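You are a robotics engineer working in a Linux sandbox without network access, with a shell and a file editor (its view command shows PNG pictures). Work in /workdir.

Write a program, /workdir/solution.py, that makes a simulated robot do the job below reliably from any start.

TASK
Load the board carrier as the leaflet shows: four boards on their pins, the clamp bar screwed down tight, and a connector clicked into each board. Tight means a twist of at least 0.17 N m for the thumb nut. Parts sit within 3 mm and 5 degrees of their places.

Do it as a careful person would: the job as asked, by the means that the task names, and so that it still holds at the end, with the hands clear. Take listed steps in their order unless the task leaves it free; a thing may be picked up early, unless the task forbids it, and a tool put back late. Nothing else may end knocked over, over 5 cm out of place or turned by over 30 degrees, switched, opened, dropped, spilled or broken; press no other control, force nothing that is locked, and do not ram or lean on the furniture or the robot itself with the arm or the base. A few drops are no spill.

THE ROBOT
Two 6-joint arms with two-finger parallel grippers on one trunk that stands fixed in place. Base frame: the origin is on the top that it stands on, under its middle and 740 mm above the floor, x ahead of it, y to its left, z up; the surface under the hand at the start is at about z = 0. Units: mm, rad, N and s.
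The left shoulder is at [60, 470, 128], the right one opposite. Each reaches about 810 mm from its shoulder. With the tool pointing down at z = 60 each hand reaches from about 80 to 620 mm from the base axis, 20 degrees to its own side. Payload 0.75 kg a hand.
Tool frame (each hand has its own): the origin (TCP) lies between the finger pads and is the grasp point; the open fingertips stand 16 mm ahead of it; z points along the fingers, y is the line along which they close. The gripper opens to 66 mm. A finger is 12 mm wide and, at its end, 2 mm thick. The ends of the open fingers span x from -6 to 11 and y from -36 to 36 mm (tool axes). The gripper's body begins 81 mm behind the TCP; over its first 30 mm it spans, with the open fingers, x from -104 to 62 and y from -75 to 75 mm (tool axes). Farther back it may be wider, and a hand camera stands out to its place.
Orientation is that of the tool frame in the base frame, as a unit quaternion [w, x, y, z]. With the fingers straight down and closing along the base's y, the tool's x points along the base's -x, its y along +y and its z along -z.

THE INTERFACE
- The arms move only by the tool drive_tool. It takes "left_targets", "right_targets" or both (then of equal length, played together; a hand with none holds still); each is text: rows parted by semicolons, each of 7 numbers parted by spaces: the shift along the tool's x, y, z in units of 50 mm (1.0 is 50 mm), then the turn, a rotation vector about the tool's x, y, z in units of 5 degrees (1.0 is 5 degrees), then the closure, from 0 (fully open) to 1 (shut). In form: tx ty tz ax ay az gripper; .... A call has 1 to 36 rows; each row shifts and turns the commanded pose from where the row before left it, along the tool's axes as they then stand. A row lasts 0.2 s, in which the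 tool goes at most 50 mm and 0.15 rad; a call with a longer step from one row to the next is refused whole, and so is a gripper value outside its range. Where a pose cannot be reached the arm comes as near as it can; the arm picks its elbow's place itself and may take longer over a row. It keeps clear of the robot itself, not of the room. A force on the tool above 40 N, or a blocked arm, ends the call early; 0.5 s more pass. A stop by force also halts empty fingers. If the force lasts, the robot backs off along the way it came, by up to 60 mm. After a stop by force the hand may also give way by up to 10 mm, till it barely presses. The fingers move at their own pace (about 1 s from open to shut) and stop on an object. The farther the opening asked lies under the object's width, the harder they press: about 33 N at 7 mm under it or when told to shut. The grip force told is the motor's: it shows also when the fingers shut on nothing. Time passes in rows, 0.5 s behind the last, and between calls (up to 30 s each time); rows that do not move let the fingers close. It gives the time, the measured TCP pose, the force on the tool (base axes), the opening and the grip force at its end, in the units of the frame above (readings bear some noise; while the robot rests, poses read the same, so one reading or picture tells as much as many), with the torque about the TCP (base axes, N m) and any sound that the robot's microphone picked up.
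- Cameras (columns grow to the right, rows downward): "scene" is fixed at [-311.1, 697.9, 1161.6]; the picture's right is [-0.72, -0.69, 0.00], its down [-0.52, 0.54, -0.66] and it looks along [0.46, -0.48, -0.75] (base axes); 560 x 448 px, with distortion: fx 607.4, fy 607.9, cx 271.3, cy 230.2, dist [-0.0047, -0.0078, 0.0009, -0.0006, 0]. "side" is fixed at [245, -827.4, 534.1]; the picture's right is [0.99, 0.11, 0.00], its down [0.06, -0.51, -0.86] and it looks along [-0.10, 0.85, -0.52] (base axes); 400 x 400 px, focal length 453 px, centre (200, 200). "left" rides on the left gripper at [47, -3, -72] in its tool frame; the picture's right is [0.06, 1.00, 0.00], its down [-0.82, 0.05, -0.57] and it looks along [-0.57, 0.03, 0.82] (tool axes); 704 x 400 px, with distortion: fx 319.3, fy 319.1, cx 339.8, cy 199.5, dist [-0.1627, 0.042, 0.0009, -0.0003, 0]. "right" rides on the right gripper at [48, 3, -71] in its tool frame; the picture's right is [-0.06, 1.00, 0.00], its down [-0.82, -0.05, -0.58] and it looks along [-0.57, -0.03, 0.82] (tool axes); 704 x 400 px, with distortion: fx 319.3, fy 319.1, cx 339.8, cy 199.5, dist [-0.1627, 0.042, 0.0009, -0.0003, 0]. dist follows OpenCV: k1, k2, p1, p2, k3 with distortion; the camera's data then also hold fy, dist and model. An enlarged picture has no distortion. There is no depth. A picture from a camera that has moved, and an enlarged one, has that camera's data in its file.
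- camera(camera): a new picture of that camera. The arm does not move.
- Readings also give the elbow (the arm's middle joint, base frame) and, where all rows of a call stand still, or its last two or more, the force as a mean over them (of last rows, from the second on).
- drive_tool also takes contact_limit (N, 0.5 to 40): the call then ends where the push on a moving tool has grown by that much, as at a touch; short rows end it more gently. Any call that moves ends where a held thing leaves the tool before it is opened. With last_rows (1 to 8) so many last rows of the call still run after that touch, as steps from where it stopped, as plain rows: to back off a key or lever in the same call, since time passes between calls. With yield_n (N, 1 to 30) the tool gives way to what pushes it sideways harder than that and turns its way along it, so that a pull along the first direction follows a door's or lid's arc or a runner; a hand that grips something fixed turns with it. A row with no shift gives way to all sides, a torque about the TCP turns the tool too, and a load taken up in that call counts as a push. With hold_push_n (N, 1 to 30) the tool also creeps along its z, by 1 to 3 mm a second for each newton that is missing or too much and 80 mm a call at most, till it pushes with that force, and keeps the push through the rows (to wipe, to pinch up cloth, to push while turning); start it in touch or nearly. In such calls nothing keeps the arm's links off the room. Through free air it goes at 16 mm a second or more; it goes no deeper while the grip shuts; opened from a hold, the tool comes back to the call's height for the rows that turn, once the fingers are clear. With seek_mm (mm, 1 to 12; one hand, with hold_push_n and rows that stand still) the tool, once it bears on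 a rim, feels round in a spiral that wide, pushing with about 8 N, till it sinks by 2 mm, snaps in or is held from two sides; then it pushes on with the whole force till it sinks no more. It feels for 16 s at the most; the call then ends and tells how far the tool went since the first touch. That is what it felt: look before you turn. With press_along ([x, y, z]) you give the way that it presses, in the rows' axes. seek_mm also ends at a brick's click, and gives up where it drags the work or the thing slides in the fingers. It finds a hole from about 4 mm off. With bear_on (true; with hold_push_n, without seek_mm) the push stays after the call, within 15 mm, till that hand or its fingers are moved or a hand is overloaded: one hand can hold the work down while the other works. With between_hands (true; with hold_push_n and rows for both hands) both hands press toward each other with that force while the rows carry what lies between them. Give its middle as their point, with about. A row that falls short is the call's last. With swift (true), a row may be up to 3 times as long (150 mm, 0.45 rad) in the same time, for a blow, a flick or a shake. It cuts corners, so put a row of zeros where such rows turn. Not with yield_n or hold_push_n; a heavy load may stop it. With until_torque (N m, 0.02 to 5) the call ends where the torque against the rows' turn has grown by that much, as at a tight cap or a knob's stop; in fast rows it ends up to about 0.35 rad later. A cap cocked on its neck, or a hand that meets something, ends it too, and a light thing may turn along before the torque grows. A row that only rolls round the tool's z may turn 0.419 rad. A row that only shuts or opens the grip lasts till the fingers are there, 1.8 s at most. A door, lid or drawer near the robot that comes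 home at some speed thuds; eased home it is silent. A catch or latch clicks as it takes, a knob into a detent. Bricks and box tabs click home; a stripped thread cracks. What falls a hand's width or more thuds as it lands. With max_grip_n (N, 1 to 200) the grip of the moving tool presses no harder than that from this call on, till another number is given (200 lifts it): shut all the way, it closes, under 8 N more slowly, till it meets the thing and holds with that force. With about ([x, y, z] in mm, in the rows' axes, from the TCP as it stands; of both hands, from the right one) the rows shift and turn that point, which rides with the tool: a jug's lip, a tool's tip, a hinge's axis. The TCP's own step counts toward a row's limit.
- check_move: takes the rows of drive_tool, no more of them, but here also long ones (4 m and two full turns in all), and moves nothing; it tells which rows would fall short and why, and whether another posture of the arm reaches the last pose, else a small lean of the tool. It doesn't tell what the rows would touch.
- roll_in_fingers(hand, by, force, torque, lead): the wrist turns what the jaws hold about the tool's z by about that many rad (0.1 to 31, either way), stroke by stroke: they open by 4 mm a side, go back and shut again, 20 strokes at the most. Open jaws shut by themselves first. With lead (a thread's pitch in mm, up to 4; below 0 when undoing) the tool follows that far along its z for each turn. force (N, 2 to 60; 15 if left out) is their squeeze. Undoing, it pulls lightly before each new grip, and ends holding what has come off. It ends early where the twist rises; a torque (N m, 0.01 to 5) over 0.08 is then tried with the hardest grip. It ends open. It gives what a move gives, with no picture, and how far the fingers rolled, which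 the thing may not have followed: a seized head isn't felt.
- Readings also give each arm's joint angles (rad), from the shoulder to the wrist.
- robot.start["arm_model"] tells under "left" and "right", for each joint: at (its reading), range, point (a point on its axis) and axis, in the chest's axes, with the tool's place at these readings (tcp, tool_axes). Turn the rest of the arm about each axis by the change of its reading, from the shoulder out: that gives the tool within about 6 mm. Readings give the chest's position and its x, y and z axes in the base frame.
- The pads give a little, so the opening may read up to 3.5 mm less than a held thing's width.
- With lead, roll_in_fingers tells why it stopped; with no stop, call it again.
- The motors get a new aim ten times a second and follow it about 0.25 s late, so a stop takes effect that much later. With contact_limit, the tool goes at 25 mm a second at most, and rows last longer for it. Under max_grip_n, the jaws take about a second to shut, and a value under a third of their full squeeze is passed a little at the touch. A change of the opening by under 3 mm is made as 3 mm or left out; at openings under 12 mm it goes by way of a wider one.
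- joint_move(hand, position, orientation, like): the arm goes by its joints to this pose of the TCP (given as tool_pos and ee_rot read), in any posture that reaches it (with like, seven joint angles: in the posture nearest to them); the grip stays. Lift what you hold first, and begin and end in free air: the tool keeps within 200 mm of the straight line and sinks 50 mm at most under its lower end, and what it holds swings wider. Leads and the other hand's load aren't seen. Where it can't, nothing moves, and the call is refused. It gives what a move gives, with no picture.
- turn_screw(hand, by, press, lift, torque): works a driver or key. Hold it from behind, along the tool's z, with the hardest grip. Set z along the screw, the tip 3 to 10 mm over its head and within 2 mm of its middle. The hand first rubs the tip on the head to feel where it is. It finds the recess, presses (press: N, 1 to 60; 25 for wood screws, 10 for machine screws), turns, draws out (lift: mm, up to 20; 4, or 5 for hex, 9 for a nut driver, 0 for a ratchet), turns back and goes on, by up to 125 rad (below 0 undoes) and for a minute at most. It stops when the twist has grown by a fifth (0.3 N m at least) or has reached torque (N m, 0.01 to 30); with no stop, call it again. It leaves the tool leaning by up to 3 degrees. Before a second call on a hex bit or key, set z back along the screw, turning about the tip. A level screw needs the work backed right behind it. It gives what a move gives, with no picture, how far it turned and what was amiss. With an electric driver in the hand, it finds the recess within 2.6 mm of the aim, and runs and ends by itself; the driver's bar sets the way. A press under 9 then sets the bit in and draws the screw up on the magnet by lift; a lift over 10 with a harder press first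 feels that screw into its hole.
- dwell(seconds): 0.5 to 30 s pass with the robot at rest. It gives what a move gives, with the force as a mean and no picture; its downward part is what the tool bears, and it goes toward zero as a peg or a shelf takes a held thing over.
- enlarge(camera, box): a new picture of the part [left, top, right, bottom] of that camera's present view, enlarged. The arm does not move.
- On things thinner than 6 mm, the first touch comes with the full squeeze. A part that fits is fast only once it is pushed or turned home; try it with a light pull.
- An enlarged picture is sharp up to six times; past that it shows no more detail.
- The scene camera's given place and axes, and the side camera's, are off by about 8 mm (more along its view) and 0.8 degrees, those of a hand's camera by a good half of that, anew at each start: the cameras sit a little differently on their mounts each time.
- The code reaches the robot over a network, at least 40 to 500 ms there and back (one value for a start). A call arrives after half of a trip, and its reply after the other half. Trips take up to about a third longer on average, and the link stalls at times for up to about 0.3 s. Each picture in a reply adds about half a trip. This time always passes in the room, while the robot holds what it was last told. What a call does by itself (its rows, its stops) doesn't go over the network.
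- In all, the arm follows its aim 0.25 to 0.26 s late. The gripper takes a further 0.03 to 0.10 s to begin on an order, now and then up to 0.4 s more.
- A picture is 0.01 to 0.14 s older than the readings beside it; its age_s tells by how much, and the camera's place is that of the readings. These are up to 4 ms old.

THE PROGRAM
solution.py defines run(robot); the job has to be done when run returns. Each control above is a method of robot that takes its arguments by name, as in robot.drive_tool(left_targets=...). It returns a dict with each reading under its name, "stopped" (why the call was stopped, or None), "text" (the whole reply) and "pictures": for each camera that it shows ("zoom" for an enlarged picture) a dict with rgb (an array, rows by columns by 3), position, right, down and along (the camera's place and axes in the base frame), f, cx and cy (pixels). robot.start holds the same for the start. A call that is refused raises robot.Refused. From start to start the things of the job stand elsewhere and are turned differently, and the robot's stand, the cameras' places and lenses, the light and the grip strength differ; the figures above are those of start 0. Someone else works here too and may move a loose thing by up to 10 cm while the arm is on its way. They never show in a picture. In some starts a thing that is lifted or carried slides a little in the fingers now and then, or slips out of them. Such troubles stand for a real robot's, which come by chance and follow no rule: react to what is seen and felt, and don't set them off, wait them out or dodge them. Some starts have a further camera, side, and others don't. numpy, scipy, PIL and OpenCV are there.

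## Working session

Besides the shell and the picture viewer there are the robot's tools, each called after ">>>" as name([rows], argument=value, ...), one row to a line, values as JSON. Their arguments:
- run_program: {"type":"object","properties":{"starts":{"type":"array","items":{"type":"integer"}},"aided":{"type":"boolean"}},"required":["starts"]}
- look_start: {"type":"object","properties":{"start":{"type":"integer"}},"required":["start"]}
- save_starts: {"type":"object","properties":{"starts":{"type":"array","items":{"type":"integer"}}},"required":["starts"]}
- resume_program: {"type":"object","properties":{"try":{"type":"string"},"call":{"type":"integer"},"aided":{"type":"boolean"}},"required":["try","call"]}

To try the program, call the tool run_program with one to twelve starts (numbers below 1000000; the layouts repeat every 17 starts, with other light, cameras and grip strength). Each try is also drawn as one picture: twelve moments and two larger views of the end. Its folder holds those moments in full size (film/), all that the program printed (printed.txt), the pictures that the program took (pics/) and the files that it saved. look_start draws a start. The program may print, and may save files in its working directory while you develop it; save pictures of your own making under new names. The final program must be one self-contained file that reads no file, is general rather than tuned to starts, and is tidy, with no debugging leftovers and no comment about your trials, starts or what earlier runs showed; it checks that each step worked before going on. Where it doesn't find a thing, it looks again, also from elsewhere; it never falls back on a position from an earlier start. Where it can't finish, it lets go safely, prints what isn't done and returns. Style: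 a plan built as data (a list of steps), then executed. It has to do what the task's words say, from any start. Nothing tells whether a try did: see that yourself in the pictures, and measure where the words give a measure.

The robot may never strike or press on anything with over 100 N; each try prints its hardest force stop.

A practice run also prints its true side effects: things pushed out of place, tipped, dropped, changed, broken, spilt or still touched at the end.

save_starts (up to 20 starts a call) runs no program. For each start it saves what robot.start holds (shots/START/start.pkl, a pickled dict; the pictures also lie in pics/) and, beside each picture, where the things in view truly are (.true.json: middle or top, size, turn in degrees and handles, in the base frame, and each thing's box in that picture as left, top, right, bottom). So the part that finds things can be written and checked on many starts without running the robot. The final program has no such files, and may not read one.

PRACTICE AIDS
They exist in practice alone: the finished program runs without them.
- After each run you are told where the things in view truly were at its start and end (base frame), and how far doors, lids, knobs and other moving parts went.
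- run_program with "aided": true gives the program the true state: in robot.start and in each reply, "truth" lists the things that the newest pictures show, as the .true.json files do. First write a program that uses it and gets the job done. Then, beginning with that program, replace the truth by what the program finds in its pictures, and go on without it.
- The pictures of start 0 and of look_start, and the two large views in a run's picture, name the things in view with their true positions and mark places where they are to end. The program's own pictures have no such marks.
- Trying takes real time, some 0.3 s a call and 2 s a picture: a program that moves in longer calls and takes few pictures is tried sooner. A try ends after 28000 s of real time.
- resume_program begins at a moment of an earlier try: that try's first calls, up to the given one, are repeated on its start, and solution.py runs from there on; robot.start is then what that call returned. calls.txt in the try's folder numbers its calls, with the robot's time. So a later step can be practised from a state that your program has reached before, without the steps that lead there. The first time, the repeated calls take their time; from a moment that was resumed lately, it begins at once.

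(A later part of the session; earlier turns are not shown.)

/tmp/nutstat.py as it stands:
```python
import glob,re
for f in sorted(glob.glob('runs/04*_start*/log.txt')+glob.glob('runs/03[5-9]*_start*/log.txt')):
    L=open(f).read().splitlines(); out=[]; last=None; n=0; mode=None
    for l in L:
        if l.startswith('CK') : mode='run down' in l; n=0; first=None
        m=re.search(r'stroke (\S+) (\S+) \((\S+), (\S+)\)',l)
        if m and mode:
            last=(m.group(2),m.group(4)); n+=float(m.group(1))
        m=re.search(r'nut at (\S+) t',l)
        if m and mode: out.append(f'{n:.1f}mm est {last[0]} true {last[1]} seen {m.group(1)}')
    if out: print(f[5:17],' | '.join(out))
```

>>> run_program(starts=[78,79,80,82,83,84], aided=true)

```text
start 78: the program ran to its end; ended at 1415 s after 803 calls; force stops 0; side effects: none; picture: runs/050_start78/film.png
truly, at the start (base frame, mm): board carrier middle [281.0, -25.0, 31.0], turned -90.0 degrees; sensor board middle [261.0, 307.0, 17.0], turned -73.0 degrees; sensor board middle [280.0, 235.0, 17.0], turned -78.0 degrees; sensor board middle [342.0, 328.0, 17.0], turned -76.0 degrees; sensor board middle [361.0, 257.0, 17.0], turned -72.0 degrees; clamp bar middle [414.0, -37.0, 17.0], turned -85.0 degrees; sensor connector middle [99.0, -246.0, 19.0], turned -57.0 degrees; sensor connector middle [213.0, -271.0, 19.0], turned -85.0 degrees; sensor connector middle [452.0, -277.0, 19.0], turned 127.0 degrees; sensor connector middle [345.0, -236.0, 19.0], turned -53.0 degrees; thumb nut middle [173.0, -99.0, 7.0], turned -60.0 degrees; thumb nut middle [149.0, -166.0, 7.0], turned 158.0 degrees; bar rest middle [414.0, -37.0, 6.0], turned -85.0 degrees; carrier leaflet middle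 [571.0, 8.0, 133.0], turned -88.0 degrees; board rest middle [311.0, 282.0, 6.0], turned -75.0 degrees
truly, at the end (base frame, mm): board carrier middle [279.0, -25.0, 31.0], turned -90.0 degrees; sensor board middle [280.0, 6.0, 37.0], turned -90.0 degrees; sensor board middle [280.0, -115.0, 37.0], turned -90.0 degrees; sensor board middle [280.0, 65.0, 37.0], turned -90.0 degrees; sensor board middle [280.0, -54.0, 37.0], turned -90.0 degrees; clamp bar middle [292.0, -24.0, 47.0], turned 90.0 degrees; sensor connector middle [265.0, 6.0, 53.0], turned -90.0 degrees; sensor connector middle [264.0, -54.0, 53.0], turned -90.0 degrees; sensor connector middle [265.0, 65.0, 53.0], turned -91.0 degrees; sensor connector middle [265.0, -115.0, 53.0], turned -90.0 degrees; thumb nut middle [292.0, 107.0, 59.0], turned 46.0 degrees; thumb nut middle [291.0, -157.0, 59.0], turned -48.0 degrees; red scrap tray middle [315.0, 460.0, 15.0], turned -90.0 degrees; board rest middle [311.0, 282.0, 6.0], turned -75.0 degrees; scorched sensor plug middle [414.0, 630.0, 19.0], turned -84.0 degrees; sensor unit leaflet middle [604.0, 660.0, 133.0], turned -90.0 degrees

start 79: the program ran to its end; ended at 1173 s after 767 calls; force stops 0; side effects: none; picture: runs/050_start79/film.png
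truly, at the start (base frame, mm): board carrier middle [296.0, -1.0, 31.0], turned -93.0 degrees; sensor board middle [306.0, 289.0, 17.0], turned -95.0 degrees; sensor board middle [297.0, 215.0, 17.0], turned -100.0 degrees; sensor board middle [389.0, 279.0, 17.0], turned -98.0 degrees; sensor board middle [380.0, 205.0, 17.0], turned -94.0 degrees; clamp bar middle [394.0, -36.0, 17.0], turned -91.0 degrees; sensor connector middle [356.0, -213.0, 19.0], turned -103.0 degrees; sensor connector middle [478.0, -240.0, 19.0], turned -15.0 degrees; sensor connector middle [110.0, -262.0, 19.0], turned -113.0 degrees; sensor connector middle [266.0, -225.0, 19.0], turned 78.0 degrees; thumb nut middle [401.0, -357.0, 7.0], turned 32.0 degrees; thumb nut middle [537.0, -240.0, 7.0], turned -45.0 degrees; bar rest middle [394.0, -36.0, 6.0], turned -91.0 degrees; carrier leaflet middle [568.0, 48.0, 133.0], turned -86.0 degrees; board rest middle [343.0, 247.0, 6.0], turned -97.0 degrees; red scrap tray middle [315.0, 460.0, 15.0], turned -90.0 degrees
truly, at the end (base frame, mm): board carrier middle [292.0, -1.0, 31.0], turned -93.0 degrees; sensor board middle [294.0, 30.0, 37.0], turned -93.0 degrees; sensor board middle [287.0, -90.0, 37.0], turned -92.0 degrees; sensor board middle [298.0, 89.0, 37.0], turned -93.0 degrees; sensor board middle [291.0, -30.0, 37.0], turned -93.0 degrees; clamp bar middle [305.0, -1.0, 47.0], turned 87.0 degrees; sensor connector middle [276.0, -30.0, 53.0], turned -93.0 degrees; sensor connector middle [279.0, 30.0, 53.0], turned -93.0 degrees; sensor connector middle [282.0, 90.0, 53.0], turned -93.0 degrees; sensor connector middle [272.0, -90.0, 53.0], turned -92.0 degrees; thumb nut middle [297.0, -133.0, 59.0], turned 163.0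 degrees; thumb nut middle [312.0, 130.0, 59.0], turned 72.0 degrees; red scrap tray middle [315.0, 460.0, 15.0], turned -90.0 degrees; board rest middle [343.0, 247.0, 6.0], turned -97.0 degrees; scorched sensor plug middle [414.0, 630.0, 19.0], turned -84.0 degrees; sensor unit leaflet middle [603.0, 660.0, 133.0], turned -90.0 degrees

start 80: the program ran to its end; ended at 1109 s after 712 calls; force stops 0; side effects: none; picture: runs/050_start80/film.png
truly, at the start (base frame, mm): board carrier middle [243.0, -18.0, 31.0], turned -89.0 degrees; sensor board middle [207.0, 311.0, 17.0], turned -104.0 degrees; sensor board middle [187.0, 240.0, 17.0], turned -109.0 degrees; sensor board middle [288.0, 288.0, 17.0], turned -107.0 degrees; sensor board middle [267.0, 216.0, 17.0], turned -103.0 degrees; clamp bar middle [395.0, 5.0, 17.0], turned -93.0 degrees; sensor connector middle [92.0, 9.0, 19.0], turned -93.0 degrees; sensor connector middle [330.0, -220.0, 19.0], turned -100.0 degrees; sensor connector middle [141.0, 59.0, 19.0], turned -11.0 degrees; sensor connector middle [361.0, -286.0, 19.0], turned 52.0 degrees; thumb nut middle [432.0, -340.0, 7.0], turned -39.0 degrees; thumb nut middle [181.0, -271.0, 7.0], turned 147.0 degrees; bar rest middle [395.0, 5.0, 6.0], turned -93.0 degrees; board rest middle [237.0, 264.0, 6.0], turned -106.0 degrees; carrier leaflet middle [544.0, -56.0, 133.0], turned -91.0 degrees; red scrap tray middle [265.0, 460.0, 15.0], turned -90.0 degrees
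truly, at the end (base frame, mm): board carrier middle [243.0, -19.0, 31.0], turned -89.0 degrees; sensor board middle [241.0, 71.0, 37.0], turned -89.0 degrees; sensor board middle [243.0, -48.0, 37.0], turned -89.0 degrees; sensor board middle [242.0, 12.0, 37.0], turned -89.0 degrees; sensor board middle [245.0, -108.0, 37.0], turned -89.0 degrees; clamp bar middle [256.0, -18.0, 47.0], turned -89.0 degrees; sensor connector middle [226.0, 71.0, 53.0], turned -89.0 degrees; sensor connector middle [230.0, -108.0, 53.0], turned -89.0 degrees; sensor connector middle [228.0, -48.0, 53.0], turned -89.0 degrees; sensor connector middle [227.0, 11.0, 53.0], turned -89.0 degrees; thumb nut middle [257.0, -150.0, 59.0], turned -131.0 degrees; thumb nut middle [252.0, 114.0, 59.0], turned 156.0 degrees; red scrap tray middle [265.0, 460.0, 15.0], turned -90.0 degrees; board rest middle [237.0, 264.0, 6.0], turned -106.0 degrees; scorched sensor plug middle [364.0, 630.0, 19.0], turned -84.0 degrees; sensor unit leaflet middle [553.0, 660.0, 133.0], turned -90.0 degrees

start 82: the program ran to its end; ended at 1505 s after 821 calls; force stops 0; side effects: none; picture: runs/050_start82/film.png
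truly, at the start (base frame, mm): board carrier middle [256.0, -47.0, 31.0], turned -90.0 degrees; sensor board middle [157.0, 258.0, 17.0], turned -75.0 degrees; sensor board middle [174.0, 186.0, 17.0], turned -80.0 degrees; sensor board middle [239.0, 278.0, 17.0], turned -78.0 degrees; sensor board middle [255.0, 206.0, 17.0], turned -74.0 degrees; clamp bar middle [350.0, 7.0, 17.0], turned -89.0 degrees; sensor connector middle [218.0, -230.0, 19.0], turned 29.0 degrees; sensor connector middle [478.0, -267.0, 19.0], turned -175.0 degrees; sensor connector middle [177.0, -43.0, 19.0], turned -93.0 degrees; sensor connector middle [372.0, -218.0, 19.0], turned -179.0 degrees; thumb nut middle [88.0, -75.0, 7.0], turned 31.0 degrees; thumb nut middle [318.0, -360.0, 7.0], turned 22.0 degrees; bar rest middle [350.0, 7.0, 6.0], turned -89.0 degrees; carrier leaflet middle [530.0, -18.0, 133.0], turned -90.0 degrees; board rest middle [206.0, 232.0, 6.0], turned -77.0 degrees
truly, at the end (base frame, mm): board carrier middle [255.0, -47.0, 31.0], turned -90.0 degrees; sensor board middle [255.0, -16.0, 37.0], turned -90.0 degrees; sensor board middle [256.0, -136.0, 37.0], turned -90.0 degrees; sensor board middle [255.0, 43.0, 37.0], turned -90.0 degrees; sensor board middle [256.0, -76.0, 37.0], turned -90.0 degrees; clamp bar middle [268.0, -46.0, 47.0], turned -90.0 degrees; sensor connector middle [241.0, -137.0, 53.0], turned -90.0 degrees; sensor connector middle [240.0, 43.0, 53.0], turned -90.0 degrees; sensor connector middle [240.0, -77.0, 53.0], turned -89.0 degrees; sensor connector middle [240.0, -17.0, 53.0], turned -90.0 degrees; thumb nut middle [266.0, 85.0, 59.0], turned -35.0 degrees; thumb nut middle [268.0, -179.0, 59.0], turned 179.0 degrees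; red scrap tray middle [265.0, 460.0, 15.0], turned -90.0 degrees; board rest middle [206.0, 232.0, 6.0], turned -77.0 degrees; scorched sensor plug middle [364.0, 630.0, 19.0], turned -84.0 degrees; sensor unit leaflet middle [554.0, 660.0, 133.0], turned -90.0 degrees

start 83: the program ran to its end; ended at 1366 s after 811 calls; force stops 0; side effects: none; picture: runs/050_start83/film.png
truly, at the start (base frame, mm): board carrier middle [207.0, -26.0, 31.0], turned 135.0 degrees; sensor board middle [190.0, 262.0, 17.0], turned -98.0 degrees; sensor board middle [178.0, 189.0, 17.0], turned -103.0 degrees; sensor board middle [273.0, 248.0, 17.0], turned -101.0 degrees; sensor board middle [260.0, 175.0, 17.0], turned -97.0 degrees; clamp bar middle [405.0, 57.0, 17.0], turned -96.0 degrees; sensor connector middle [340.0, -211.0, 19.0], turned 140.0 degrees; sensor connector middle [189.0, -248.0, 19.0], turned 177.0 degrees; sensor connector middle [398.0, -269.0, 19.0], turned -83.0 degrees; sensor connector middle [446.0, -165.0, 19.0], turned -128.0 degrees; thumb nut middle [213.0, -300.0, 7.0], turned 82.0 degrees; thumb nut middle [309.0, -365.0, 7.0], turned -12.0 degrees; bar rest middle [405.0, 57.0, 6.0], turned -96.0 degrees; board rest middle [225.0, 218.0, 6.0], turned -100.0 degrees; carrier leaflet middle [615.0, 32.0, 133.0], turned -90.0 degrees; red scrap tray middle [315.0, 460.0, 15.0], turned -90.0 degrees
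truly, at the end (base frame, mm): board carrier middle [207.0, -26.0, 31.0], turned 134.0 degrees; sensor board middle [144.0, 39.0, 37.0], turned 135.0 degrees; sensor board middle [227.0, -47.0, 37.0], turned 135.0 degrees; sensor board middle [186.0, -4.0, 37.0], turned 135.0 degrees; sensor board middle [270.0, -90.0, 37.0], turned 135.0 degrees; clamp bar middle [198.0, -35.0, 47.0], turned -46.0 degrees; sensor connector middle [281.0, -79.0, 53.0], turned 135.0 degrees; sensor connector middle [238.0, -37.0, 53.0], turned 135.0 degrees; sensor connector middle [154.0, 49.0, 53.0], turned 135.0 degrees; sensor connector middle [197.0, 7.0, 53.0], turned 135.0 degrees; thumb nut middle [290.0, -128.0, 59.0], turned -151.0 degrees; thumb nut middle [106.0, 60.0, 59.0], turned 175.0 degrees; red scrap tray middle [315.0, 460.0, 15.0], turned -90.0 degrees; board rest middle [225.0, 219.0, 6.0], turned -100.0 degrees; scorched sensor plug middle [414.0, 630.0, 19.0], turned -84.0 degrees; sensor unit leaflet middle [603.0, 660.0, 133.0], turned -90.0 degrees

start 84: the program ran to its end; ended at 1106 s after 754 calls; force stops 0; side effects: none; picture: runs/050_start84/film.png
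truly, at the start (base frame, mm): board carrier middle [214.0, -145.0, 31.0], turned -103.0 degrees; sensor board middle [292.0, 216.0, 17.0], turned -96.0 degrees; sensor board middle [282.0, 142.0, 17.0], turned -101.0 degrees; sensor board middle [375.0, 204.0, 17.0], turned -99.0 degrees; sensor board middle [365.0, 131.0, 17.0], turned -95.0 degrees; clamp bar middle [362.0, -135.0, 17.0], turned -83.0 degrees; sensor connector middle [453.0, -198.0, 19.0], turned -103.0 degrees; sensor connector middle [361.0, -429.0, 19.0], turned -90.0 degrees; sensor connector middle [56.0, -309.0, 19.0], turned 165.0 degrees; sensor connector middle [424.0, -95.0, 19.0], turned 54.0 degrees; thumb nut middle [367.0, -480.0, 7.0], turned 172.0 degrees; thumb nut middle [431.0, -371.0, 7.0], turned -147.0 degrees; board rest middle [329.0, 173.0, 6.0], turned -98.0 degrees; bar rest middle [362.0, -135.0, 6.0], turned -83.0 degrees; carrier leaflet middle [604.0, -120.0, 133.0], turned -90.0 degrees; red scrap tray middle [315.0, 360.0, 15.0], turned -90.0 degrees
truly, at the end (base frame, mm): board carrier middle [214.0, -145.0, 31.0], turned -103.0 degrees; sensor board middle [221.0, -116.0, 37.0], turned -104.0 degrees; sensor board middle [193.0, -233.0, 37.0], turned -103.0 degrees; sensor board middle [234.0, -58.0, 37.0], turned -103.0 degrees; sensor board middle [207.0, -174.0, 37.0], turned -103.0 degrees; clamp bar middle [226.0, -148.0, 47.0], turned -103.0 degrees; sensor connector middle [206.0, -112.0, 53.0], turned -104.0 degrees; sensor connector middle [219.0, -54.0, 53.0], turned -103.0 degrees; sensor connector middle [178.0, -229.0, 53.0], turned -103.0 degrees; sensor connector middle [192.0, -171.0, 53.0], turned -103.0 degrees; thumb nut middle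 [195.0, -277.0, 59.0], turned -64.0 degrees; thumb nut middle [256.0, -20.0, 59.0], turned -179.0 degrees; red scrap tray middle [315.0, 360.0, 15.0], turned -90.0 degrees; scorched sensor plug middle [414.0, 530.0, 19.0], turned -84.0 degrees; board rest middle [329.0, 173.0, 6.0], turned -98.0 degrees; bar rest middle [362.0, -135.0, 6.0], turned -83.0 degrees
```

```bash
cd /workdir; for s in 78 79 80 82 83 84; do echo "--- $s"; grep -E "^setback|NOT DONE|WALL|TRACE|^missing|twist|press 25|press 30" runs/050_start$s/log.txt | cut -c1-150; done; python3 /tmp/nutstat.py | tail -1; sed -i "s/runs\/04\*/runs\/05*/; s/+glob.glob('runs\/03\[5-9\]\*_start\*\/log.txt')//" /tmp/nutstat.py; python3 /tmp/nutstat.py
```

```text
--- 78
setback at 'thumb nut 2 on its stud': the nut is not seen where it should be
   TRACE seen:7 < see_resting:20 < pick:119 < carry:275 < install:299 < carry_out:71
setback at 'thumb nut 2 on its stud': the right hand was stopped: stopped in row 10 (right hand): the held thing left the tool; the commanded pose is 
   TRACE play:92 < shift:116 < rise:170 < pick:131 < carry:275 < install:299 < carry_out:71
      nut at 51.0 twist [0.   0.23 0.29] t 1016.9 [ 289.37 -155.96  107.13] F [0.7, 0.4, -3.3] M [0.1, -0.11, 0.01] open 40.0
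      nut at 52.5 twist [0.   0.24 0.23 0.25] t 1095.9 [290.54 114.97 108.62] F [1.1, -0.4, -3.2] M [-0.14, -0.09, 0.03] open 39.6
      press 25 t 1143.0 [ 265.85 -113.22   55.09] F [-4.0, -9.0, 26.0] M [-0.3, 0.22, -0.04] open 22.9
      press 25 t 1195.5 [264.6  -52.36  54.45] F [-3.9, -9.2, 26.0] M [-0.32, 0.25, -0.05] open 22.9
      press 25 t 1264.6 [265.58   7.67  54.46] F [-4.3, -10.6, 22.5] M [-0.43, 0.23, -0.01] open 22.9
      press 25 t 1393.3 [265.76  67.7   54.42] F [-7.4, 14.7, 27.6] M [0.48, 0.2, 0.07] open 22.9
WALL 2019.614109992981
--- 79
      nut at 50.0 twist [0.   0.21 0.25] t 821.3 [ 303.76 -138.24  106.32] F [-0.3, 0.4, -3.2] M [0.08, -0.07, 0.03] open 40.2
      nut at 50.8 twist [0.   0.14 0.21 0.17 0.29] t 910.9 [314.53 135.58 108.58] F [0.0, -1.7, -2.7] M [-0.14, -0.08, 0.01] open 39.9
      press 25 t 964.0 [278.1  -92.69  53.86] F [-4.9, -11.0, 23.8] M [-0.37, 0.18, 0.0] open 23.1
      press 25 t 1028.4 [281.59 -32.19  52.18] F [-3.2, -14.2, 25.0] M [-0.2, 0.08, -0.01] open 23.4
      press 30 t 1029.6 [281.77 -32.24  51.28] F [-4.2, -16.8, 31.1] M [-0.34, 0.23, 0.06] open 23.1
      press 25 t 1044.0 [281.19 -32.47  51.3 ] F [-6.7, -11.9, 23.3] M [-0.6, 0.28, -0.02] open 23.1
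      press 25 t 1101.8 [285.78  28.17  52.92] F [-4.0, -9.6, 22.9] M [-0.42, 0.04, -0.08] open 23.1
      press 25 t 1147.3 [283.4   89.72  53.96] F [-6.3, -11.1, 22.7] M [-0.48, 0.06, -0.23] open 23.1
      press 30 t 1148.5 [283.7   89.57  51.55] F [-9.2, -17.1, 28.9] M [-0.5, 0.01, -0.18] open 23.1
WALL 1733.2096302509308
--- 80
      nut at 51.3 twist [0.   0.27] t 774.0 [ 246.84 -150.08  108.55] F [0.2, 0.2, -3.3] M [0.09, -0.11, 0.0] open 39.6
      nut at 52.2 twist [0.   0.16 0.2  0.25] t 851.2 [242.62 123.23 108.1 ] F [0.1, -0.9, -2.6] M [-0.05, -0.05, 0.03] open 39.8
      press 25 t 1004.6 [221.14  15.55  55.6 ] F [-2.1, -7.7, 20.8] M [-0.37, 0.19, -0.07] open 23.1
      press 25 t 1090.5 [219.02  76.21  52.82] F [-4.6, 10.2, 24.5] M [0.38, 0.17, -0.02] open 22.9
WALL 1588.8241515159607
--- 82
setback at 'thumb nut 1 on its stud': the nut is not seen where it should be
   TRACE seen:7 < see_resting:20 < pick:119 < carry:275 < install:299 < carry_out:71
      nut at 51.6 twist [0.   0.29] t 1076.8 [ 266.91 -186.76  108.61] F [1.2, 0.4, -3.3] M [0.11, -0.05, -0.01] open 39.6
      nut at 50.9 twist [0.   0.22 0.27] t 1153.8 [267.82  86.65 106.51] F [1.4, -0.7, -3.7] M [-0.15, -0.02, -0.02] open 39.6
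      press 25 t 1222.2 [ 243.41 -141.87   54.16] F [-6.0, -13.2, 27.5] M [-0.35, 0.25, -0.01] open 22.8
      press 25 t 1331.8 [242.94 -21.42  58.4 ] F [-4.8, -12.2, 24.5] M [-0.41, 0.15, -0.04] open 22.8
setback at 'connector clicked into board 1': the right hand was stopped: stopped in row 8 (right hand): the held thing left the tool; the commanded po
   TRACE play:92 < travel:114 < lodge:172 < carry:277 < install:299 < plug_in:17 < carry_out:71
WALL 2153.0709784030914
--- 83
missing ['board']
setback at 'board 4 on its pins': no board was found
   TRACE next_leg:167 < install:293 < carry_out:71
setback at 'thumb nut 2 on its stud': the nut is not seen where it should be
   TRACE seen:7 < see_resting:20 < pick:119 < carry:275 < install:299 < carry_out:71
      nut at 51.0 twist [0.   0.25] t 1091.4 [110.18  65.15 106.86] F [0.1, -1.3, -3.9] M [-0.15, 0.03, 0.01] open 39.8
      nut at 49.9 twist [0.   0.12 0.27] t 1149.1 [ 289.23 -135.97  105.41] F [-0.8, 0.1, -2.6] M [0.12, -0.09, -0.01] open 39.8
      press 25 t 1192.0 [284.42 -81.46  51.46] F [-2.2, -4.9, 24.8] M [-0.4, 0.11, 0.06] open 23.0
      press 25 t 1286.6 [200.13   4.35  51.56] F [-2.8, -9.5, 24.6] M [-0.47, 0.09, 0.02] open 23.0
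WALL 1952.348979473114
--- 84
      nut at 50.0 twist [0.   0.27] t 783.6 [ 187.55 -282.35  106.88] F [0.4, -0.2, -3.0] M [0.08, -0.06, 0.04] open 39.7
      nut at 52.2 twist [0.   0.15 0.16 0.18 0.24 0.09 0.21 0.27] t 895.2 [254.27 -24.36 106.39] F [0.4, -0.2, -2.2] M [0.06, -0.09, 0.01] open 40.0
WALL 1734.0798337459564
049_start89/ 4.5mm est 52.0 true 53.0 seen 52.7 | 4.0mm est 52.9 true 54.0 seen 53.2
050_start78/ 4.6mm est 53.3 true 53.0 seen 53.3 | 5.6mm est 51.7 true 52.0 seen 51.8
050_start79/ 4.1mm est 52.0 true 54.0 seen 52.3 | 4.8mm est 51.6 true 53.0 seen 51.4
050_start80/ 4.1mm est 53.3 true 53.0 seen 53.5 | 4.5mm est 52.9 true 53.0 seen 53.2
050_start82/ 4.6mm est 51.6 true 53.0 seen 52.1 | 4.6mm est 53.2 true 53.0 seen 53.5
050_start83/ 5.4mm est 50.7 true 52.0 seen 50.9 | 4.8mm est 52.0 true 53.0 seen 52.8
050_start84/ 4.1mm est 54.0 true 54.0 seen 54.0 | 4.9mm est 52.0 true 53.0 seen 51.8
```

```bash
cd /workdir; cat src/i_find.py; sed -n 1,60p runs/050_start83/log.txt | cut -c1-170
```

```text
# ---------------------------------------------------------------- finding the parts, and the arms' own errors

SURVEYS = (((170, 200, 0, 20), (215, 260, 0, 3), (265, 200, 0, -10), (310, 260, 0, -24), (230, 400, -90, 0)),
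           ((240, 130, 60, 0), (300, 330, -150, 10), (300, 420, -30, -15), (190, 100, -50, -5)))


def survey(bench, round_number):
    """Pictures of the whole bench from high up, taken with shut fingers."""
    views = []
    for hand in bench.hands:
        side = np.sign(hand.linkage.base[1])
        hand.open_to(0)
        for x, y, yaw, pitch in SURVEYS[round_number % len(SURVEYS)]:
            try:
                bench.travel(hand, pointing((x, side * y, 320), side * yaw, pitch))
                views.append(hand.snap())
            except NoWay:
                continue
        hand.open_to(FULL_OPENING)
        bench.travel(hand, bench.rest(hand))
    return views


def level_pose(T, level=0.0):
    return pose((T[0, 3], T[1, 3], level), yaw_of(T))


def calibrate(bench, sightings):
    """Choose the joints' offsets so that all pictures show the carrier in one place, flat on the bench.

    Gives how far each sighting then disagrees, in standard deviations.
    """
    def swing(point, mm, degrees):
        lever = np.block([[np.eye(3), np.cross(np.eye(3), point)], [np.zeros((3, 3)), np.eye(3)]])
        return lever @ np.diag(spread(mm, degrees) ** 2) @ lever.T

    measured = []
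    for view, camera, (fit, _) in sightings:
        local = inverse(camera) @ fit.T
        noise = (np.linalg.inv(fit.information + np.eye(6) * 1e-3) + swing(inverse(local)[:3, 3], 0.7, 0.1)
                 + swing(25 * UP, 0.3, (0.6, 0.2, 0.1)))
        measured.append((view, local, np.linalg.inv(np.linalg.cholesky(noise))))

    def adopt(values):
        for hand, angles in zip(bench.hands, np.radians(values[:16]).reshape(2, 8)):
            hand.offsets, hand.skew = angles[:6], np.r_[angles[6:], 0]
        bench.carrier.put(pose((*values[16:18], 0), values[18]))

    def misfit(values):
        adopt(values)
        return np.concatenate([weight @ untwist(inverse(bench.carrier.T) @ view.hand.forward(view.angles)
                                                @ view.hand.mount @ local) for view, local, weight in measured]
                              + [values[:16] / np.tile([0.8, 0.8, 0.8, 3, 3, 3, 0.5, 0.5], 2)])

    start = np.degrees([np.r_[hand.offsets, hand.skew[:2]] for hand in bench.hands]).ravel()
    best = least_squares(misfit, np.r_[start, bench.carrier.T[:2, 3], yaw_of(bench.carrier.T)], loss="soft_l1", f_scale=2)
    adopt(best.x)
    return np.abs(best.fun[:-16]).reshape(-1, 6).max(1)


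def sight_carrier(bench, hand, swing, rough):
    """Look across the whole carrier and fit it both ways round; rough means that the hand's error is not known."""
    T = bench.carrier.T
    middle = apply(T, 25 * UP)
    slants = (32, 42, 22, 52) if swing else (22, 32, 42, 52)
    bench.visit(hand, bench.viewpoints(hand, middle, 360, hand.across(T) + swing, slants))
    view = hand.snap(bench.carrier.corners, 55 if rough else 20)
    yaws, heights = (range(-8, 9, 2), (0, -14, 14, -28, 28)) if rough else ((0, -2, 2, -4, 4), (0, -8, 8))
    fits = []
    for flip in (0, 180):
        guesses = [pose((view.eye - middle) * mm / 360) @ turned(T, flip + yaw) for yaw in yaws for mm in heights]
        fits.append(bench.sight(view, bench.carrier, guesses, spread(30, 4), 60 if rough else 25, 1.8, None))
    return view, view.camera, fits


def calibrate_hand(bench, hand, sightings):
    """Add sightings of the carrier until four by this hand agree; says whether enough of them did."""
    def own():
        return sum(view.hand is hand for view, *_ in sightings)

    for attempt, swing in enumerate((0, 45, -45, 20, -20, 65, -65)):
        if own() == 4 or (attempt == 2 and not sightings):
            break
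        try:
            view, camera, fits = sight_carrier(bench, hand, swing, own() == 0)
        except NoWay:
            continue
        if max(fit.found for fit in fits) > 0.5:
            sightings.append((view, camera, fits))
            if sum(fits[1].found - fits[0].found for *_, fits in sightings) > 0:
                bench.carrier.put(turned(bench.carrier.T, 180))
                for *_, fits in sightings:
                    fits.reverse()
            misfits = calibrate(bench, sightings)
            if misfits.max() > 4 and own() > 2:
                sightings.pop(misfits.argmax())
                calibrate(bench, sightings)
    return own() >= 3


def find_carrier(bench, views):
    """Find the carrier, and from it the error of both arms."""
    leads = [(score, T, hand) for hand in bench.hands
             for score, T in Map([view for view in views if view.hand is hand], 20).carriers()]
    for _, T, first in sorted(leads, key=lambda lead: -lead[0])[:3]:
        bench.carrier.put(T)
        bench.things, sightings = [bench.carrier], []
        if all(calibrate_hand(bench, hand, sightings) for hand in (first, bench.other(first))):
            for view in views:
                view.hand.locate(view)
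            return True
    bench.things = []
    return False


def follow_carrier(bench, views):
    """Find the carrier again, where it was or else where the pictures hint at it."""
    known = bench.carrier.T
    for T in [known] + [T for _, T in Map(views, 20).carriers()]:
        for hand in sorted(bench.hands, key=lambda hand: norm(T[:3, 3] - hand.linkage.base)):
            bench.carrier.put(level_pose(T))
            try:
                fit = max(sight_carrier(bench, hand, 0, True)[2], key=lambda fit: fit.found)
            except NoWay:
                continue
            if fit.found > 0.5:
                bench.carrier.put(level_pose(fit.T))
                return True
    bench.carrier.put(known)
    return False


def find_leaflets(bench, views):
    feet = [T for score, T in Map(views, 0).leaflets() if score > 0.68]
    if feet:
        bench.leaflets = sum((leaflet_bulk(222).moved(T) for T in feet), Shape())


def is_white(view, T):
    """Whether a connector's top is white where its lead neither hides nor shades it; other plugs have the same shape."""
    pixels = view.project(apply(T, [[[x, y, 14] for x in range(-9, 10, 2) for y in (-4, -2, 2, 4)]]))
    colour = np.median(sorted(view.sample(view.rgb, pixels)[0], key=sum)[-12:], 0) + 5
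    red, green, blue = np.log(colour / (np.median(view.rgb.reshape(-1, 3), 0) + 5))
    return 0.03 < red - blue < 0.65 and green > -0.15


def is_alike(view, kind, fit):
    """Whether a fit shows a part of that kind."""
    plug = kind is CONNECTOR and tilt_of(fit.T) < TIPPED
    return fit.found > kind.likeness and fit.length > kind.outline and (not plug or is_white(view, fit.T))


def confirm(bench, hand, thing, fit):
    """Check a likely fit in an enlarged picture; gives the finer fit, or None if the part is not what lies there."""
    if fit.found < 0.65 * thing.kind.likeness:
        return None
    view = hand.snap(apply(fit.T, thing.kind.bulk.corners), 10)
    fit = bench.sight(view, thing, [fit.T], spread(1.5, (0.7, 0.7, 2)), 2, 0.5, keep=2)
    return fit if is_alike(view, thing.kind, fit) else None


def inspect(bench, lead, kinds):
    """Take a close look at a place; gives the part of one of the kinds that lies there, or None."""
    try:
        hand = bench.look_at(level_pose(lead), BAR in kinds)
    except NoWay:
        return None
    things, reach = [Thing(kind, level_pose(lead, kind.level)) for kind in kinds], 35 if BOARD in kinds else 20
    view, rated = hand.snap(np.vstack([thing.corners for thing in things]), reach + 4), [(0, None)]
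    for thing in things:
        yaws = {BAR: range(-4, 5), NUT: (0,)}.get(thing.kind, range(0, 360, 10))
        fit = bench.sight(view, thing, [turned(thing.T, yaw) for yaw in yaws], spread((reach, reach, 2), (0.7, 0.7, 8)),
                          reach, 0.8 if NUT in kinds else 1.2, keep=6)
        fit = confirm(bench, hand, thing, fit)
        if fit:
            thing.put(level_pose(fit.T, thing.kind.level))
            rated.append((fit.found, thing))
    return max(rated, key=lambda item: item[0])[1]


def is_over_carrier(bench, place, margin):
    return np.all(np.abs(apply(inverse(bench.carrier.T), place)[:2]) < np.add((150, 55), margin))


def fit_fallen(bench, view, thing, place, reach):
    """The best fit of a part that lies near a place on any of its sides, at any height, yaw and lean."""
    kind, fits = thing.kind, []

    def merit(fit):
        taken = any(norm(apart(other.T, fit.T)[:2]) < 12 for other in bench.things if other.kind is kind and other is not thing)
        return 0 if taken or apply(fit.T, kind.bulk.corners)[:, 2].min() < -9 else fit.found ** 2 * fit.length

    levels = range(62 if is_over_carrier(bench, place, 30) else 14, 0, -12)
    for lie in kind.lies:
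        on_axis = kind is NUT and abs(lie[2, 2]) > 0.99
        yaws = yaw_of(thing.T) + np.arange(-24, 25, 2) if kind is BAR else range(0, 360, 360 if on_axis else 10)
        guesses = [pose((*place[:2], level), yaw) @ lie for yaw in yaws for level in levels]
        fits.append(bench.sight(view, thing, guesses, spread(reach, 2), reach, 1.0, keep=5))
    level = max(fits, key=merit)
    away, step = (level.T[:3, 3] - view.eye) / view.depth(level.T[:3, 3]), 4 if kind is BAR else 12
    leans = np.radians(step) * np.vstack([np.zeros(3), ring(0, 0, 0, 1, 6), ring(0, 0, 0, 2, 10)])
    guesses = [nudged(turned(level.T, yaw * step / 2), np.r_[mm * away, lean])
               for lean in leans for yaw in (0, -1, 1) for mm in (0, -10, 10)]
    leaning = bench.sight(view, thing, guesses, spread(8, 8), 6, 0.7, None, 8)
    best = leaning if merit(leaning) > 1.15 * merit(level) else level
    return best if merit(best) else Fit(best.T)


def cross_check(bench, view, thing, T):
    """Fit a part from another side, along the line on which a picture showed it; one picture judges distance badly."""
    hand, place, kind = view.hand, T[:3, 3], thing.kind
    bearings = attitude(hand.T)[1] + np.array([-1, 1]) * (40 if kind is BAR else 80)
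    bearing = min(bearings, key=lambda yaw: abs(wrap(yaw - hand.bearing(place))))
    bench.visit(hand, bench.viewpoints(hand, place, 330 if kind is BAR else 230, bearing))
    guesses = [pose((place - view.eye) * share) @ T for share in np.linspace(-0.12, 0.12, 25)]
    other = hand.snap(np.vstack([apply(guess, kind.bulk.corners) for guess in guesses]), 4)
    return bench.sight(other, thing, guesses, spread(2, 3), 3, 0.6, None)


def find_fallen(bench, hand, thing, place):
    """Search a picture round a place for a fallen part, then a closer one round the best fit; says whether it is there."""
    kind = thing.kind
    fit = Fit(pose((*place[:2], 12), yaw_of(thing.T)) @ kind.lies[0])
    for reach in (28, 14):
        corners = apply(fit.T, kind.bulk.corners)
        view = hand.snap(corners, reach + 10)
        fit = fit_fallen(bench, view, thing, (corners.min(0) + corners.max(0)) / 2, reach)
        if fit.found < 0.6 * kind.likeness:
            return False
    if not is_alike(view, kind, fit):
        return False
    fit = cross_check(bench, view, thing, fit.T)
    if fit.found < 0.8 * kind.likeness:
        return False
    T = raised(fit.T, max(0.0, -apply(fit.T, kind.bulk.corners)[:, 2].min()))
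    thing.put(T, bench.carrier if is_over_carrier(bench, T[:3, 3], 5) else None)
    thing.askew = True
    return True


def find_again(bench, thing):
    """Look for a part round where it was left askew, from several sides; if it is not there, it is struck off."""
    last = level_pose(thing.T, 12)
    places = [last[:3, 3]] + list(ring(*last[:3, 3], 48, 7))
    for swing in (0, 60, -60):
        with contextlib.suppress(NoWay):
            hand = bench.look_at(last, thing.kind is BAR, swing)
            if is_over_carrier(bench, last[:3, 3], 30):
                with contextlib.suppress(Setback):
                    see_resting(bench, hand.snap(bench.carrier.corners), bench.carrier, 12)
            if any(find_fallen(bench, hand, thing, place) for place in places):
                return True
    bench.things.remove(thing)
    return False


NEEDED = {BOARD: 4, BAR: 1, NUT: 2, CONNECTOR: 4}


def missing(bench):
    return [kind for kind, count in NEEDED.items() if sum(thing.kind is kind for thing in bench.things) < count]


def inspect_fallen(bench, lead, kinds):
    """Take a close look at a place; gives the missing part of one of the kinds that has fallen there, or None."""
    things = [Thing(kind, lead) for kind in kinds if kind in missing(bench)]
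    with contextlib.suppress(NoWay):
        hand = bench.look_at(level_pose(lead), BAR in kinds)
        return next((thing for thing in things if find_fallen(bench, hand, thing, lead[:3, 3])), None)


def leads(views):
    """Places where the pictures hint at parts, each with the kinds that it may hold."""
    low, high = Map(views, 12), Map(views, 22)
    return [(T, kinds) for kinds, rated, least in (((BOARD,), low.boards(), 0.08), ((BAR,), high.bars(), 0.6),
                                                   ((NUT, CONNECTOR), low.small_parts(), 0.5))
            for score, T in rated if score > least]


def follow_up(bench, places, look):
    """Look at one place after another until no part is missing."""
    for lead, kinds in places:
        if set(kinds) & set(missing(bench)) and bench.is_free(lead[:3, 3], 10):
            thing = look(bench, lead, kinds)
            if thing and thing.kind in missing(bench) and bench.is_free(thing.T[:3, 3], 4):
                bench.things.append(thing)


def take_stock(bench):
    """Find the carrier and, afresh, all parts that are not on it; what one round of pictures misses, the next may show."""
    loose = [thing for thing in bench.things if not (thing is bench.carrier or thing.parent or thing.askew)]
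    bench.things, bench.map, views = [thing for thing in bench.things if thing not in loose], None, []
    for round_number in range(len(SURVEYS)):
        views += survey(bench, round_number)
        if bench.map is None:
            if not (follow_carrier if bench.things else find_carrier)(bench, views):
                continue
            bench.map = Map(views, 12)
            find_leaflets(bench, views)
        places = [(thing.T, (thing.kind,)) for thing in loose] + leads(views)
        follow_up(bench, places, inspect)
        if not missing(bench):
            return
    if bench.map is None:
        raise Setback("the carrier was not found")
    follow_up(bench, places, inspect_fallen)
    print('missing', [kind.name for kind in missing(bench)])  # DEV
CK 0 cameras checked
done: cameras checked
CK 7 carrier and parts found
  0 sight_car r carri f=0.69 L=4432 at [199.8 -14.7   5.2] yaw 133.5 tilt 2.0 d [-6.4 -6.2  5.2  1.8  0.9  6.5] 0.4s
  1 sight_car r carri f=0.46 L=4342 at [200.2 -14.2   4.9] yaw -46.7 tilt 2.7 d [-6.  -5.7  4.9  0.1  2.7  6.3] 0.3s
  2 sight_car r carri f=0.73 L=4183 at [210.  -26.8  -0.3] yaw 133.2 tilt 0.2 d [ 1.   0.1 -0.3 -0.2  0.   0. ] 0.3s
  3 sight_car r carri f=0.49 L=4200 at [210.3 -26.4  -0.4] yaw -46.8 tilt 2.3 d [ 1.4  0.5 -0.4 -1.6  1.6  0. ] 0.3s
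  4 sight_car r carri f=0.67 L=4097 at [205.6 -26.9   0.8] yaw 133.8 tilt 0.5 d [-2.8 -0.7  0.8 -0.   0.5  0.1] 0.3s
  5 sight_car r carri f=0.51 L=4089 at [206.  -26.9   0.2] yaw -46.2 tilt 0.3 d [-2.3 -0.8  0.2  0.1  0.3  0.1] 0.3s
  6 sight_car r carri f=0.68 L=4315 at [206.  -25.4   0. ] yaw 134.8 tilt 0.0 d [-0.1  0.2  0.  -0.   0.   0.1] 0.3s
  7 sight_car r carri f=0.48 L=4428 at [205.9 -25.3  -0.1] yaw -45.2 tilt 0.1 d [-0.2  0.3 -0.1 -0.1 -0.   0. ] 0.3s
  8 sight_car l carri f=0.67 L=3957 at [194.2 -19.1  10. ] yaw 135.4 tilt 3.3 d [-11.8   6.4  10.    0.4   3.3   8.7] 0.5s
  9 sight_car l carri f=0.49 L=4091 at [194.2 -19.1   9.9] yaw -44.6 tilt 3.3 d [-11.9   6.5   9.9   0.4   3.3   8.7] 0.4s
 10 sight_car l carri f=0.69 L=4064 at [210.3 -24.9  -0.6] yaw 134.2 tilt 0.5 d [ 0.1  1.5 -0.6  0.4  0.2 -0. ] 0.3s
 11 sight_car l carri f=0.48 L=4030 at [210.7 -24.6  -0.8] yaw -45.7 tilt 2.0 d [ 0.4  1.8 -0.8 -1.3  1.5  0.1] 0.3s
 12 sight_car l carri f=0.65 L=4237 at [211.5 -27.6  -0.1] yaw 134.1 tilt 0.4 d [ 0.1 -0.8 -0.1 -0.3  0.2  0.1] 0.4s
 13 sight_car l carri f=0.48 L=4205 at [211.4 -27.6  -0.4] yaw -45.9 tilt 0.5 d [ 0.  -0.9 -0.4 -0.4  0.3  0.1] 0.3s
 14 sight_car l carri f=0.63 L=4335 at [211.6 -26.9   0.3] yaw 134.0 tilt 0.2 d [ 0.4 -0.3  0.3 -0.2  0.1  0. ] 0.3s
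 15 sight_car l carri f=0.48 L=4221 at [211.6 -27.    0.1] yaw -45.9 tilt 0.3 d [ 0.3 -0.4  0.1 -0.2  0.1  0. ] 0.3s
 16 inspect l board f=0.63 L=890 at [182.5 189.6  12.4] yaw -103.4 tilt 0.3 d [  -4.3    1.3    0.4   -0.3   -0.2 -163.4] 0.6s
 17 confirm l board f=0.68 L=889 at [182.6 189.5  12.5] yaw -103.3 tilt 0.4 d [ 0.  -0.1  0.1 -0.1  0.   0.1] 0.1s
 18 inspect l board f=0.51 L=886 at [264.8 175.4  12.9] yaw -97.2 tilt 0.5 d [ -1.2   3.4   0.9  -0.5   0.3 -97.2] 0.3s
 19 confirm l board f=0.61 L=887 at [265.  175.1  12.1] yaw -97.2 tilt 0.5 d [ 0.1 -0.3 -0.8 -0.1 -0.1  0. ] 0.1s
 20 inspect l board f=0.57 L=898 at [278.1 248.2  13.2] yaw -101.2 tilt 0.2 d [  -1.9    2.2    1.2   -0.2    0.1 -101.2] 0.3s
 21 confirm l board f=0.61 L=898 at [278.5 247.6  12.4] yaw -101.2 tilt 0.4 d [ 0.5 -0.5 -0.8 -0.2  0.  -0. ] 0.1s
 22 inspect l board f=0.36 L=900 at [324.8 654.1   7.6] yaw -90.5 tilt 0.2 d [  4.8 -31.9  -4.4  -0.1   0.2 -90.5] 0.2s
 23 confirm l board f=0.34 L=899 at [324.5 655.9   7.9] yaw -90.2 tilt 1.2 d [-0.4  1.8  0.2  0.4  0.9  0.3] 0.1s
 24 inspect l bar f=0.91 L=882 at [408.9  55.3  10.2] yaw 82.9 tilt 0.5 d [ 1.9  5.8 -1.8 -0.4  0.1  2.9] 0.1s
 25 confirm l bar f=0.90 L=881 at [409.   55.6  10.1] yaw 82.8 tilt 0.7 d [ 0.   0.3 -0.1 -0.2  0.1 -0.1] 0.1s
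 26 inspect r nut f=0.78 L=136 at [ 307.2 -370.    -1.1] yaw 0.5 tilt 0.4 d [-0.8  2.  -1.1 -0.3  0.3  0.5] 0.0s
 27 confirm r nut f=0.80 L=136 at [ 307.3 -370.    -1.2] yaw 0.5 tilt 0.5 d [ 0.1  0.1 -0.1 -0.   0.   0. ] 0.0s
 28 inspect r conne f=0.18 L=308 at [ 302.1 -371.9    0.8] yaw 104.2 tilt 0.4 d [ -5.9   0.1   0.8   0.4  -0.2 104.3] 0.2s
 29 inspect r nut f=0.20 L=135 at [ 395.4 -275.8   -0.3] yaw -0.1 tilt 0.2 d [-4.6 -1.8 -0.3 -0.2 -0.  -0.1] 0.0s
 30 inspect r conne f=0.65 L=323 at [ 398.1 -274.9   -0.9] yaw -83.7 tilt 0.2 d [ -1.9  -0.9  -0.9   0.2   0.1 -83.7] 0.2s
 31 confirm r conne f=0.67 L=322 at [ 397.9 -275.1   -1. ] yaw -83.8 tilt 0.2 d [-0.2 -0.1 -0.1 -0.   0.1 -0.1] 0.1s
 32 inspect r nut f=0.79 L=136 at [ 212.1 -302.    -0.2] yaw 0.0 tilt 0.1 d [-1.9  0.  -0.2  0.   0.1  0. ] 0.0s
 33 confirm r nut f=0.77 L=136 at [ 212.2 -301.8   -0.7] yaw 0.1 tilt 0.1 d [ 0.2  0.2 -0.5  0.   0.   0. ] 0.0s
 34 inspect r conne f=0.20 L=273 at [ 213.  -300.8   -0.3] yaw -24.7 tilt 0.3 d [ -1.    1.2  -0.3   0.   -0.3 -24.7] 0.2s
 35 inspect l nut f=0.22 L=136 at [423.3 629.8   0.4] yaw 45.8 tilt 0.1 d [1.5 9.7 0.4 0.1 0.1 0.8] 0.0s
 36 inspect l conne f=0.55 L=324 at [423.3 630.2  -1.6] yaw -84.0 tilt 0.1 d [   1.5   10.1   -1.6    0.1   -0.  -129. ] 0.2s
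 37 confirm l conne f=0.58 L=324 at [423.5 630.2  -1.6] yaw -84.1 tilt 0.2 d [ 0.2 -0.  -0.1 -0.2  0.1 -0.1] 0.1s
 38 inspect r nut f=0.23 L=135 at [ 344.2 -211.9   -1.2] yaw 47.7 tilt 0.2 d [ 4.4  2.4 -1.2  0.  -0.2  2.7] 0.0s
 39 inspect r conne f=0.69 L=308 at [ 340.1 -216.5   -0.6] yaw 138.7 tilt 0.4 d [ 0.3 -2.2 -0.6 -0.4 -0.1 93.7] 0.2s
 40 confirm r conne f=0.69 L=309 at [ 340.1 -216.5   -0.4] yaw 138.7 tilt 0.3 d [-0.  -0.   0.1  0.   0.  -0. ] 0.1s
 41 inspect r nut f=0.16 L=136 at [ 449.6 -176.4    0.4] yaw 0.2 tilt 0.1 d [ 3.6 -2.4  0.4  0.1 -0.1  0.2] 0.0s
 42 inspect r conne f=0.61 L=307 at [ 447.3 -173.3   -1.1] yaw -128.6 tilt 0.6 d [   1.3    0.7   -1.1    0.3   -0.7 -128.6] 0.2s
 43 confirm r conne f=0.62 L=306 at [ 447.3 -173.4   -1.4] yaw -128.7 tilt 0.7 d [-0.  -0.1 -0.3 -0.2 -0.  -0. ] 0.1s
 44 inspect r nut f=0.21 L=136 at [ 188.3 -253.8    0.2] yaw 1.0 tilt 0.2 d [ 0.3 -3.8  0.2 -0.   0.2  1. ] 0.0s
 45 inspect r conne f=0.65 L=309 at [ 188.8 -251.2    0.7] yaw 176.3 tilt 0.4 d [  0.8  -1.2   0.7  -0.6  -0.2 176.3] 0.2s
 46 confirm r conne f=0.65 L=309 at [ 188.9 -251.2    1. ] yaw 176.2 tilt 0.5 d [ 0.   0.   0.3 -0.1 -0.  -0.1] 0.1s
 47 inspect l board f=0.32 L=873 at [328.  668.1  12.1] yaw 179.6 tilt 1.6 d [  8.  -17.9   0.1  -0.3  -2.5 179.6] 0.3s
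 48 confirm l board f=0.29 L=873 at [328.2 668.2  12.2] yaw 179.5 tilt 2.7 d [ 0.2  0.   0.1  1.2  0.1 -0.1] 0.1s
 49 fit_falle l board f=0.36 L=869 at [328.  668.5  12.6] yaw -179.8 tilt 1.7 d [   8.   -17.5   -1.4   -1.8    2.  -179.8] 0.3s
 50 fit_falle l board f=0.33 L=864 at [329.  663.9  10.6] yaw 91.4 tilt 16.3 d [  9.  -22.3 -11.7   0.8  -3.7  91.3] 0.3s
 51 fit_falle l board f=0.29 L=880 at [320.1 692.1   6.8] yaw -178.4 tilt 13.9 d [   0.1    6.4  -15.5   -1.6   -6.5 -178.3] 0.3s
 52 fit_falle l board f=0.32 L=904 at [328.5 667.9  15.6] yaw 179.6 tilt 19.2 d [  8.8 -18.1  -5.2  -1.8   2.1 179.1] 0.3s
 53 fit_falle l board f=0.33 L=789 at [327.7 669.8   5.4] yaw -177.7 tilt 17.1 d [   7.4  -16.2  -15.4    2.1    6.3 -178.8] 0.3s
 54 fit_falle l board f=0.43 L=823 at [322.4 659.6  19.9] yaw -179.0 tilt 11.4 d [-5.7 -8.9  7.4  1.1 10.   0.6] 0.5s
 55 fit_falle l board f=0.37 L=877 at [319.2 661.1   7.5] yaw 179.8 tilt 2.1 d [ -3.4   1.6  -6.5   3.1  -0.9 179.8] 0.3s
 56 fit_falle l board f=0.39 L=801 at [324.2 662.2  23.3] yaw 91.3 tilt 19.8 d [ 1.7  2.4  0.9  4.3 -1.9 91.3] 0.3s
```

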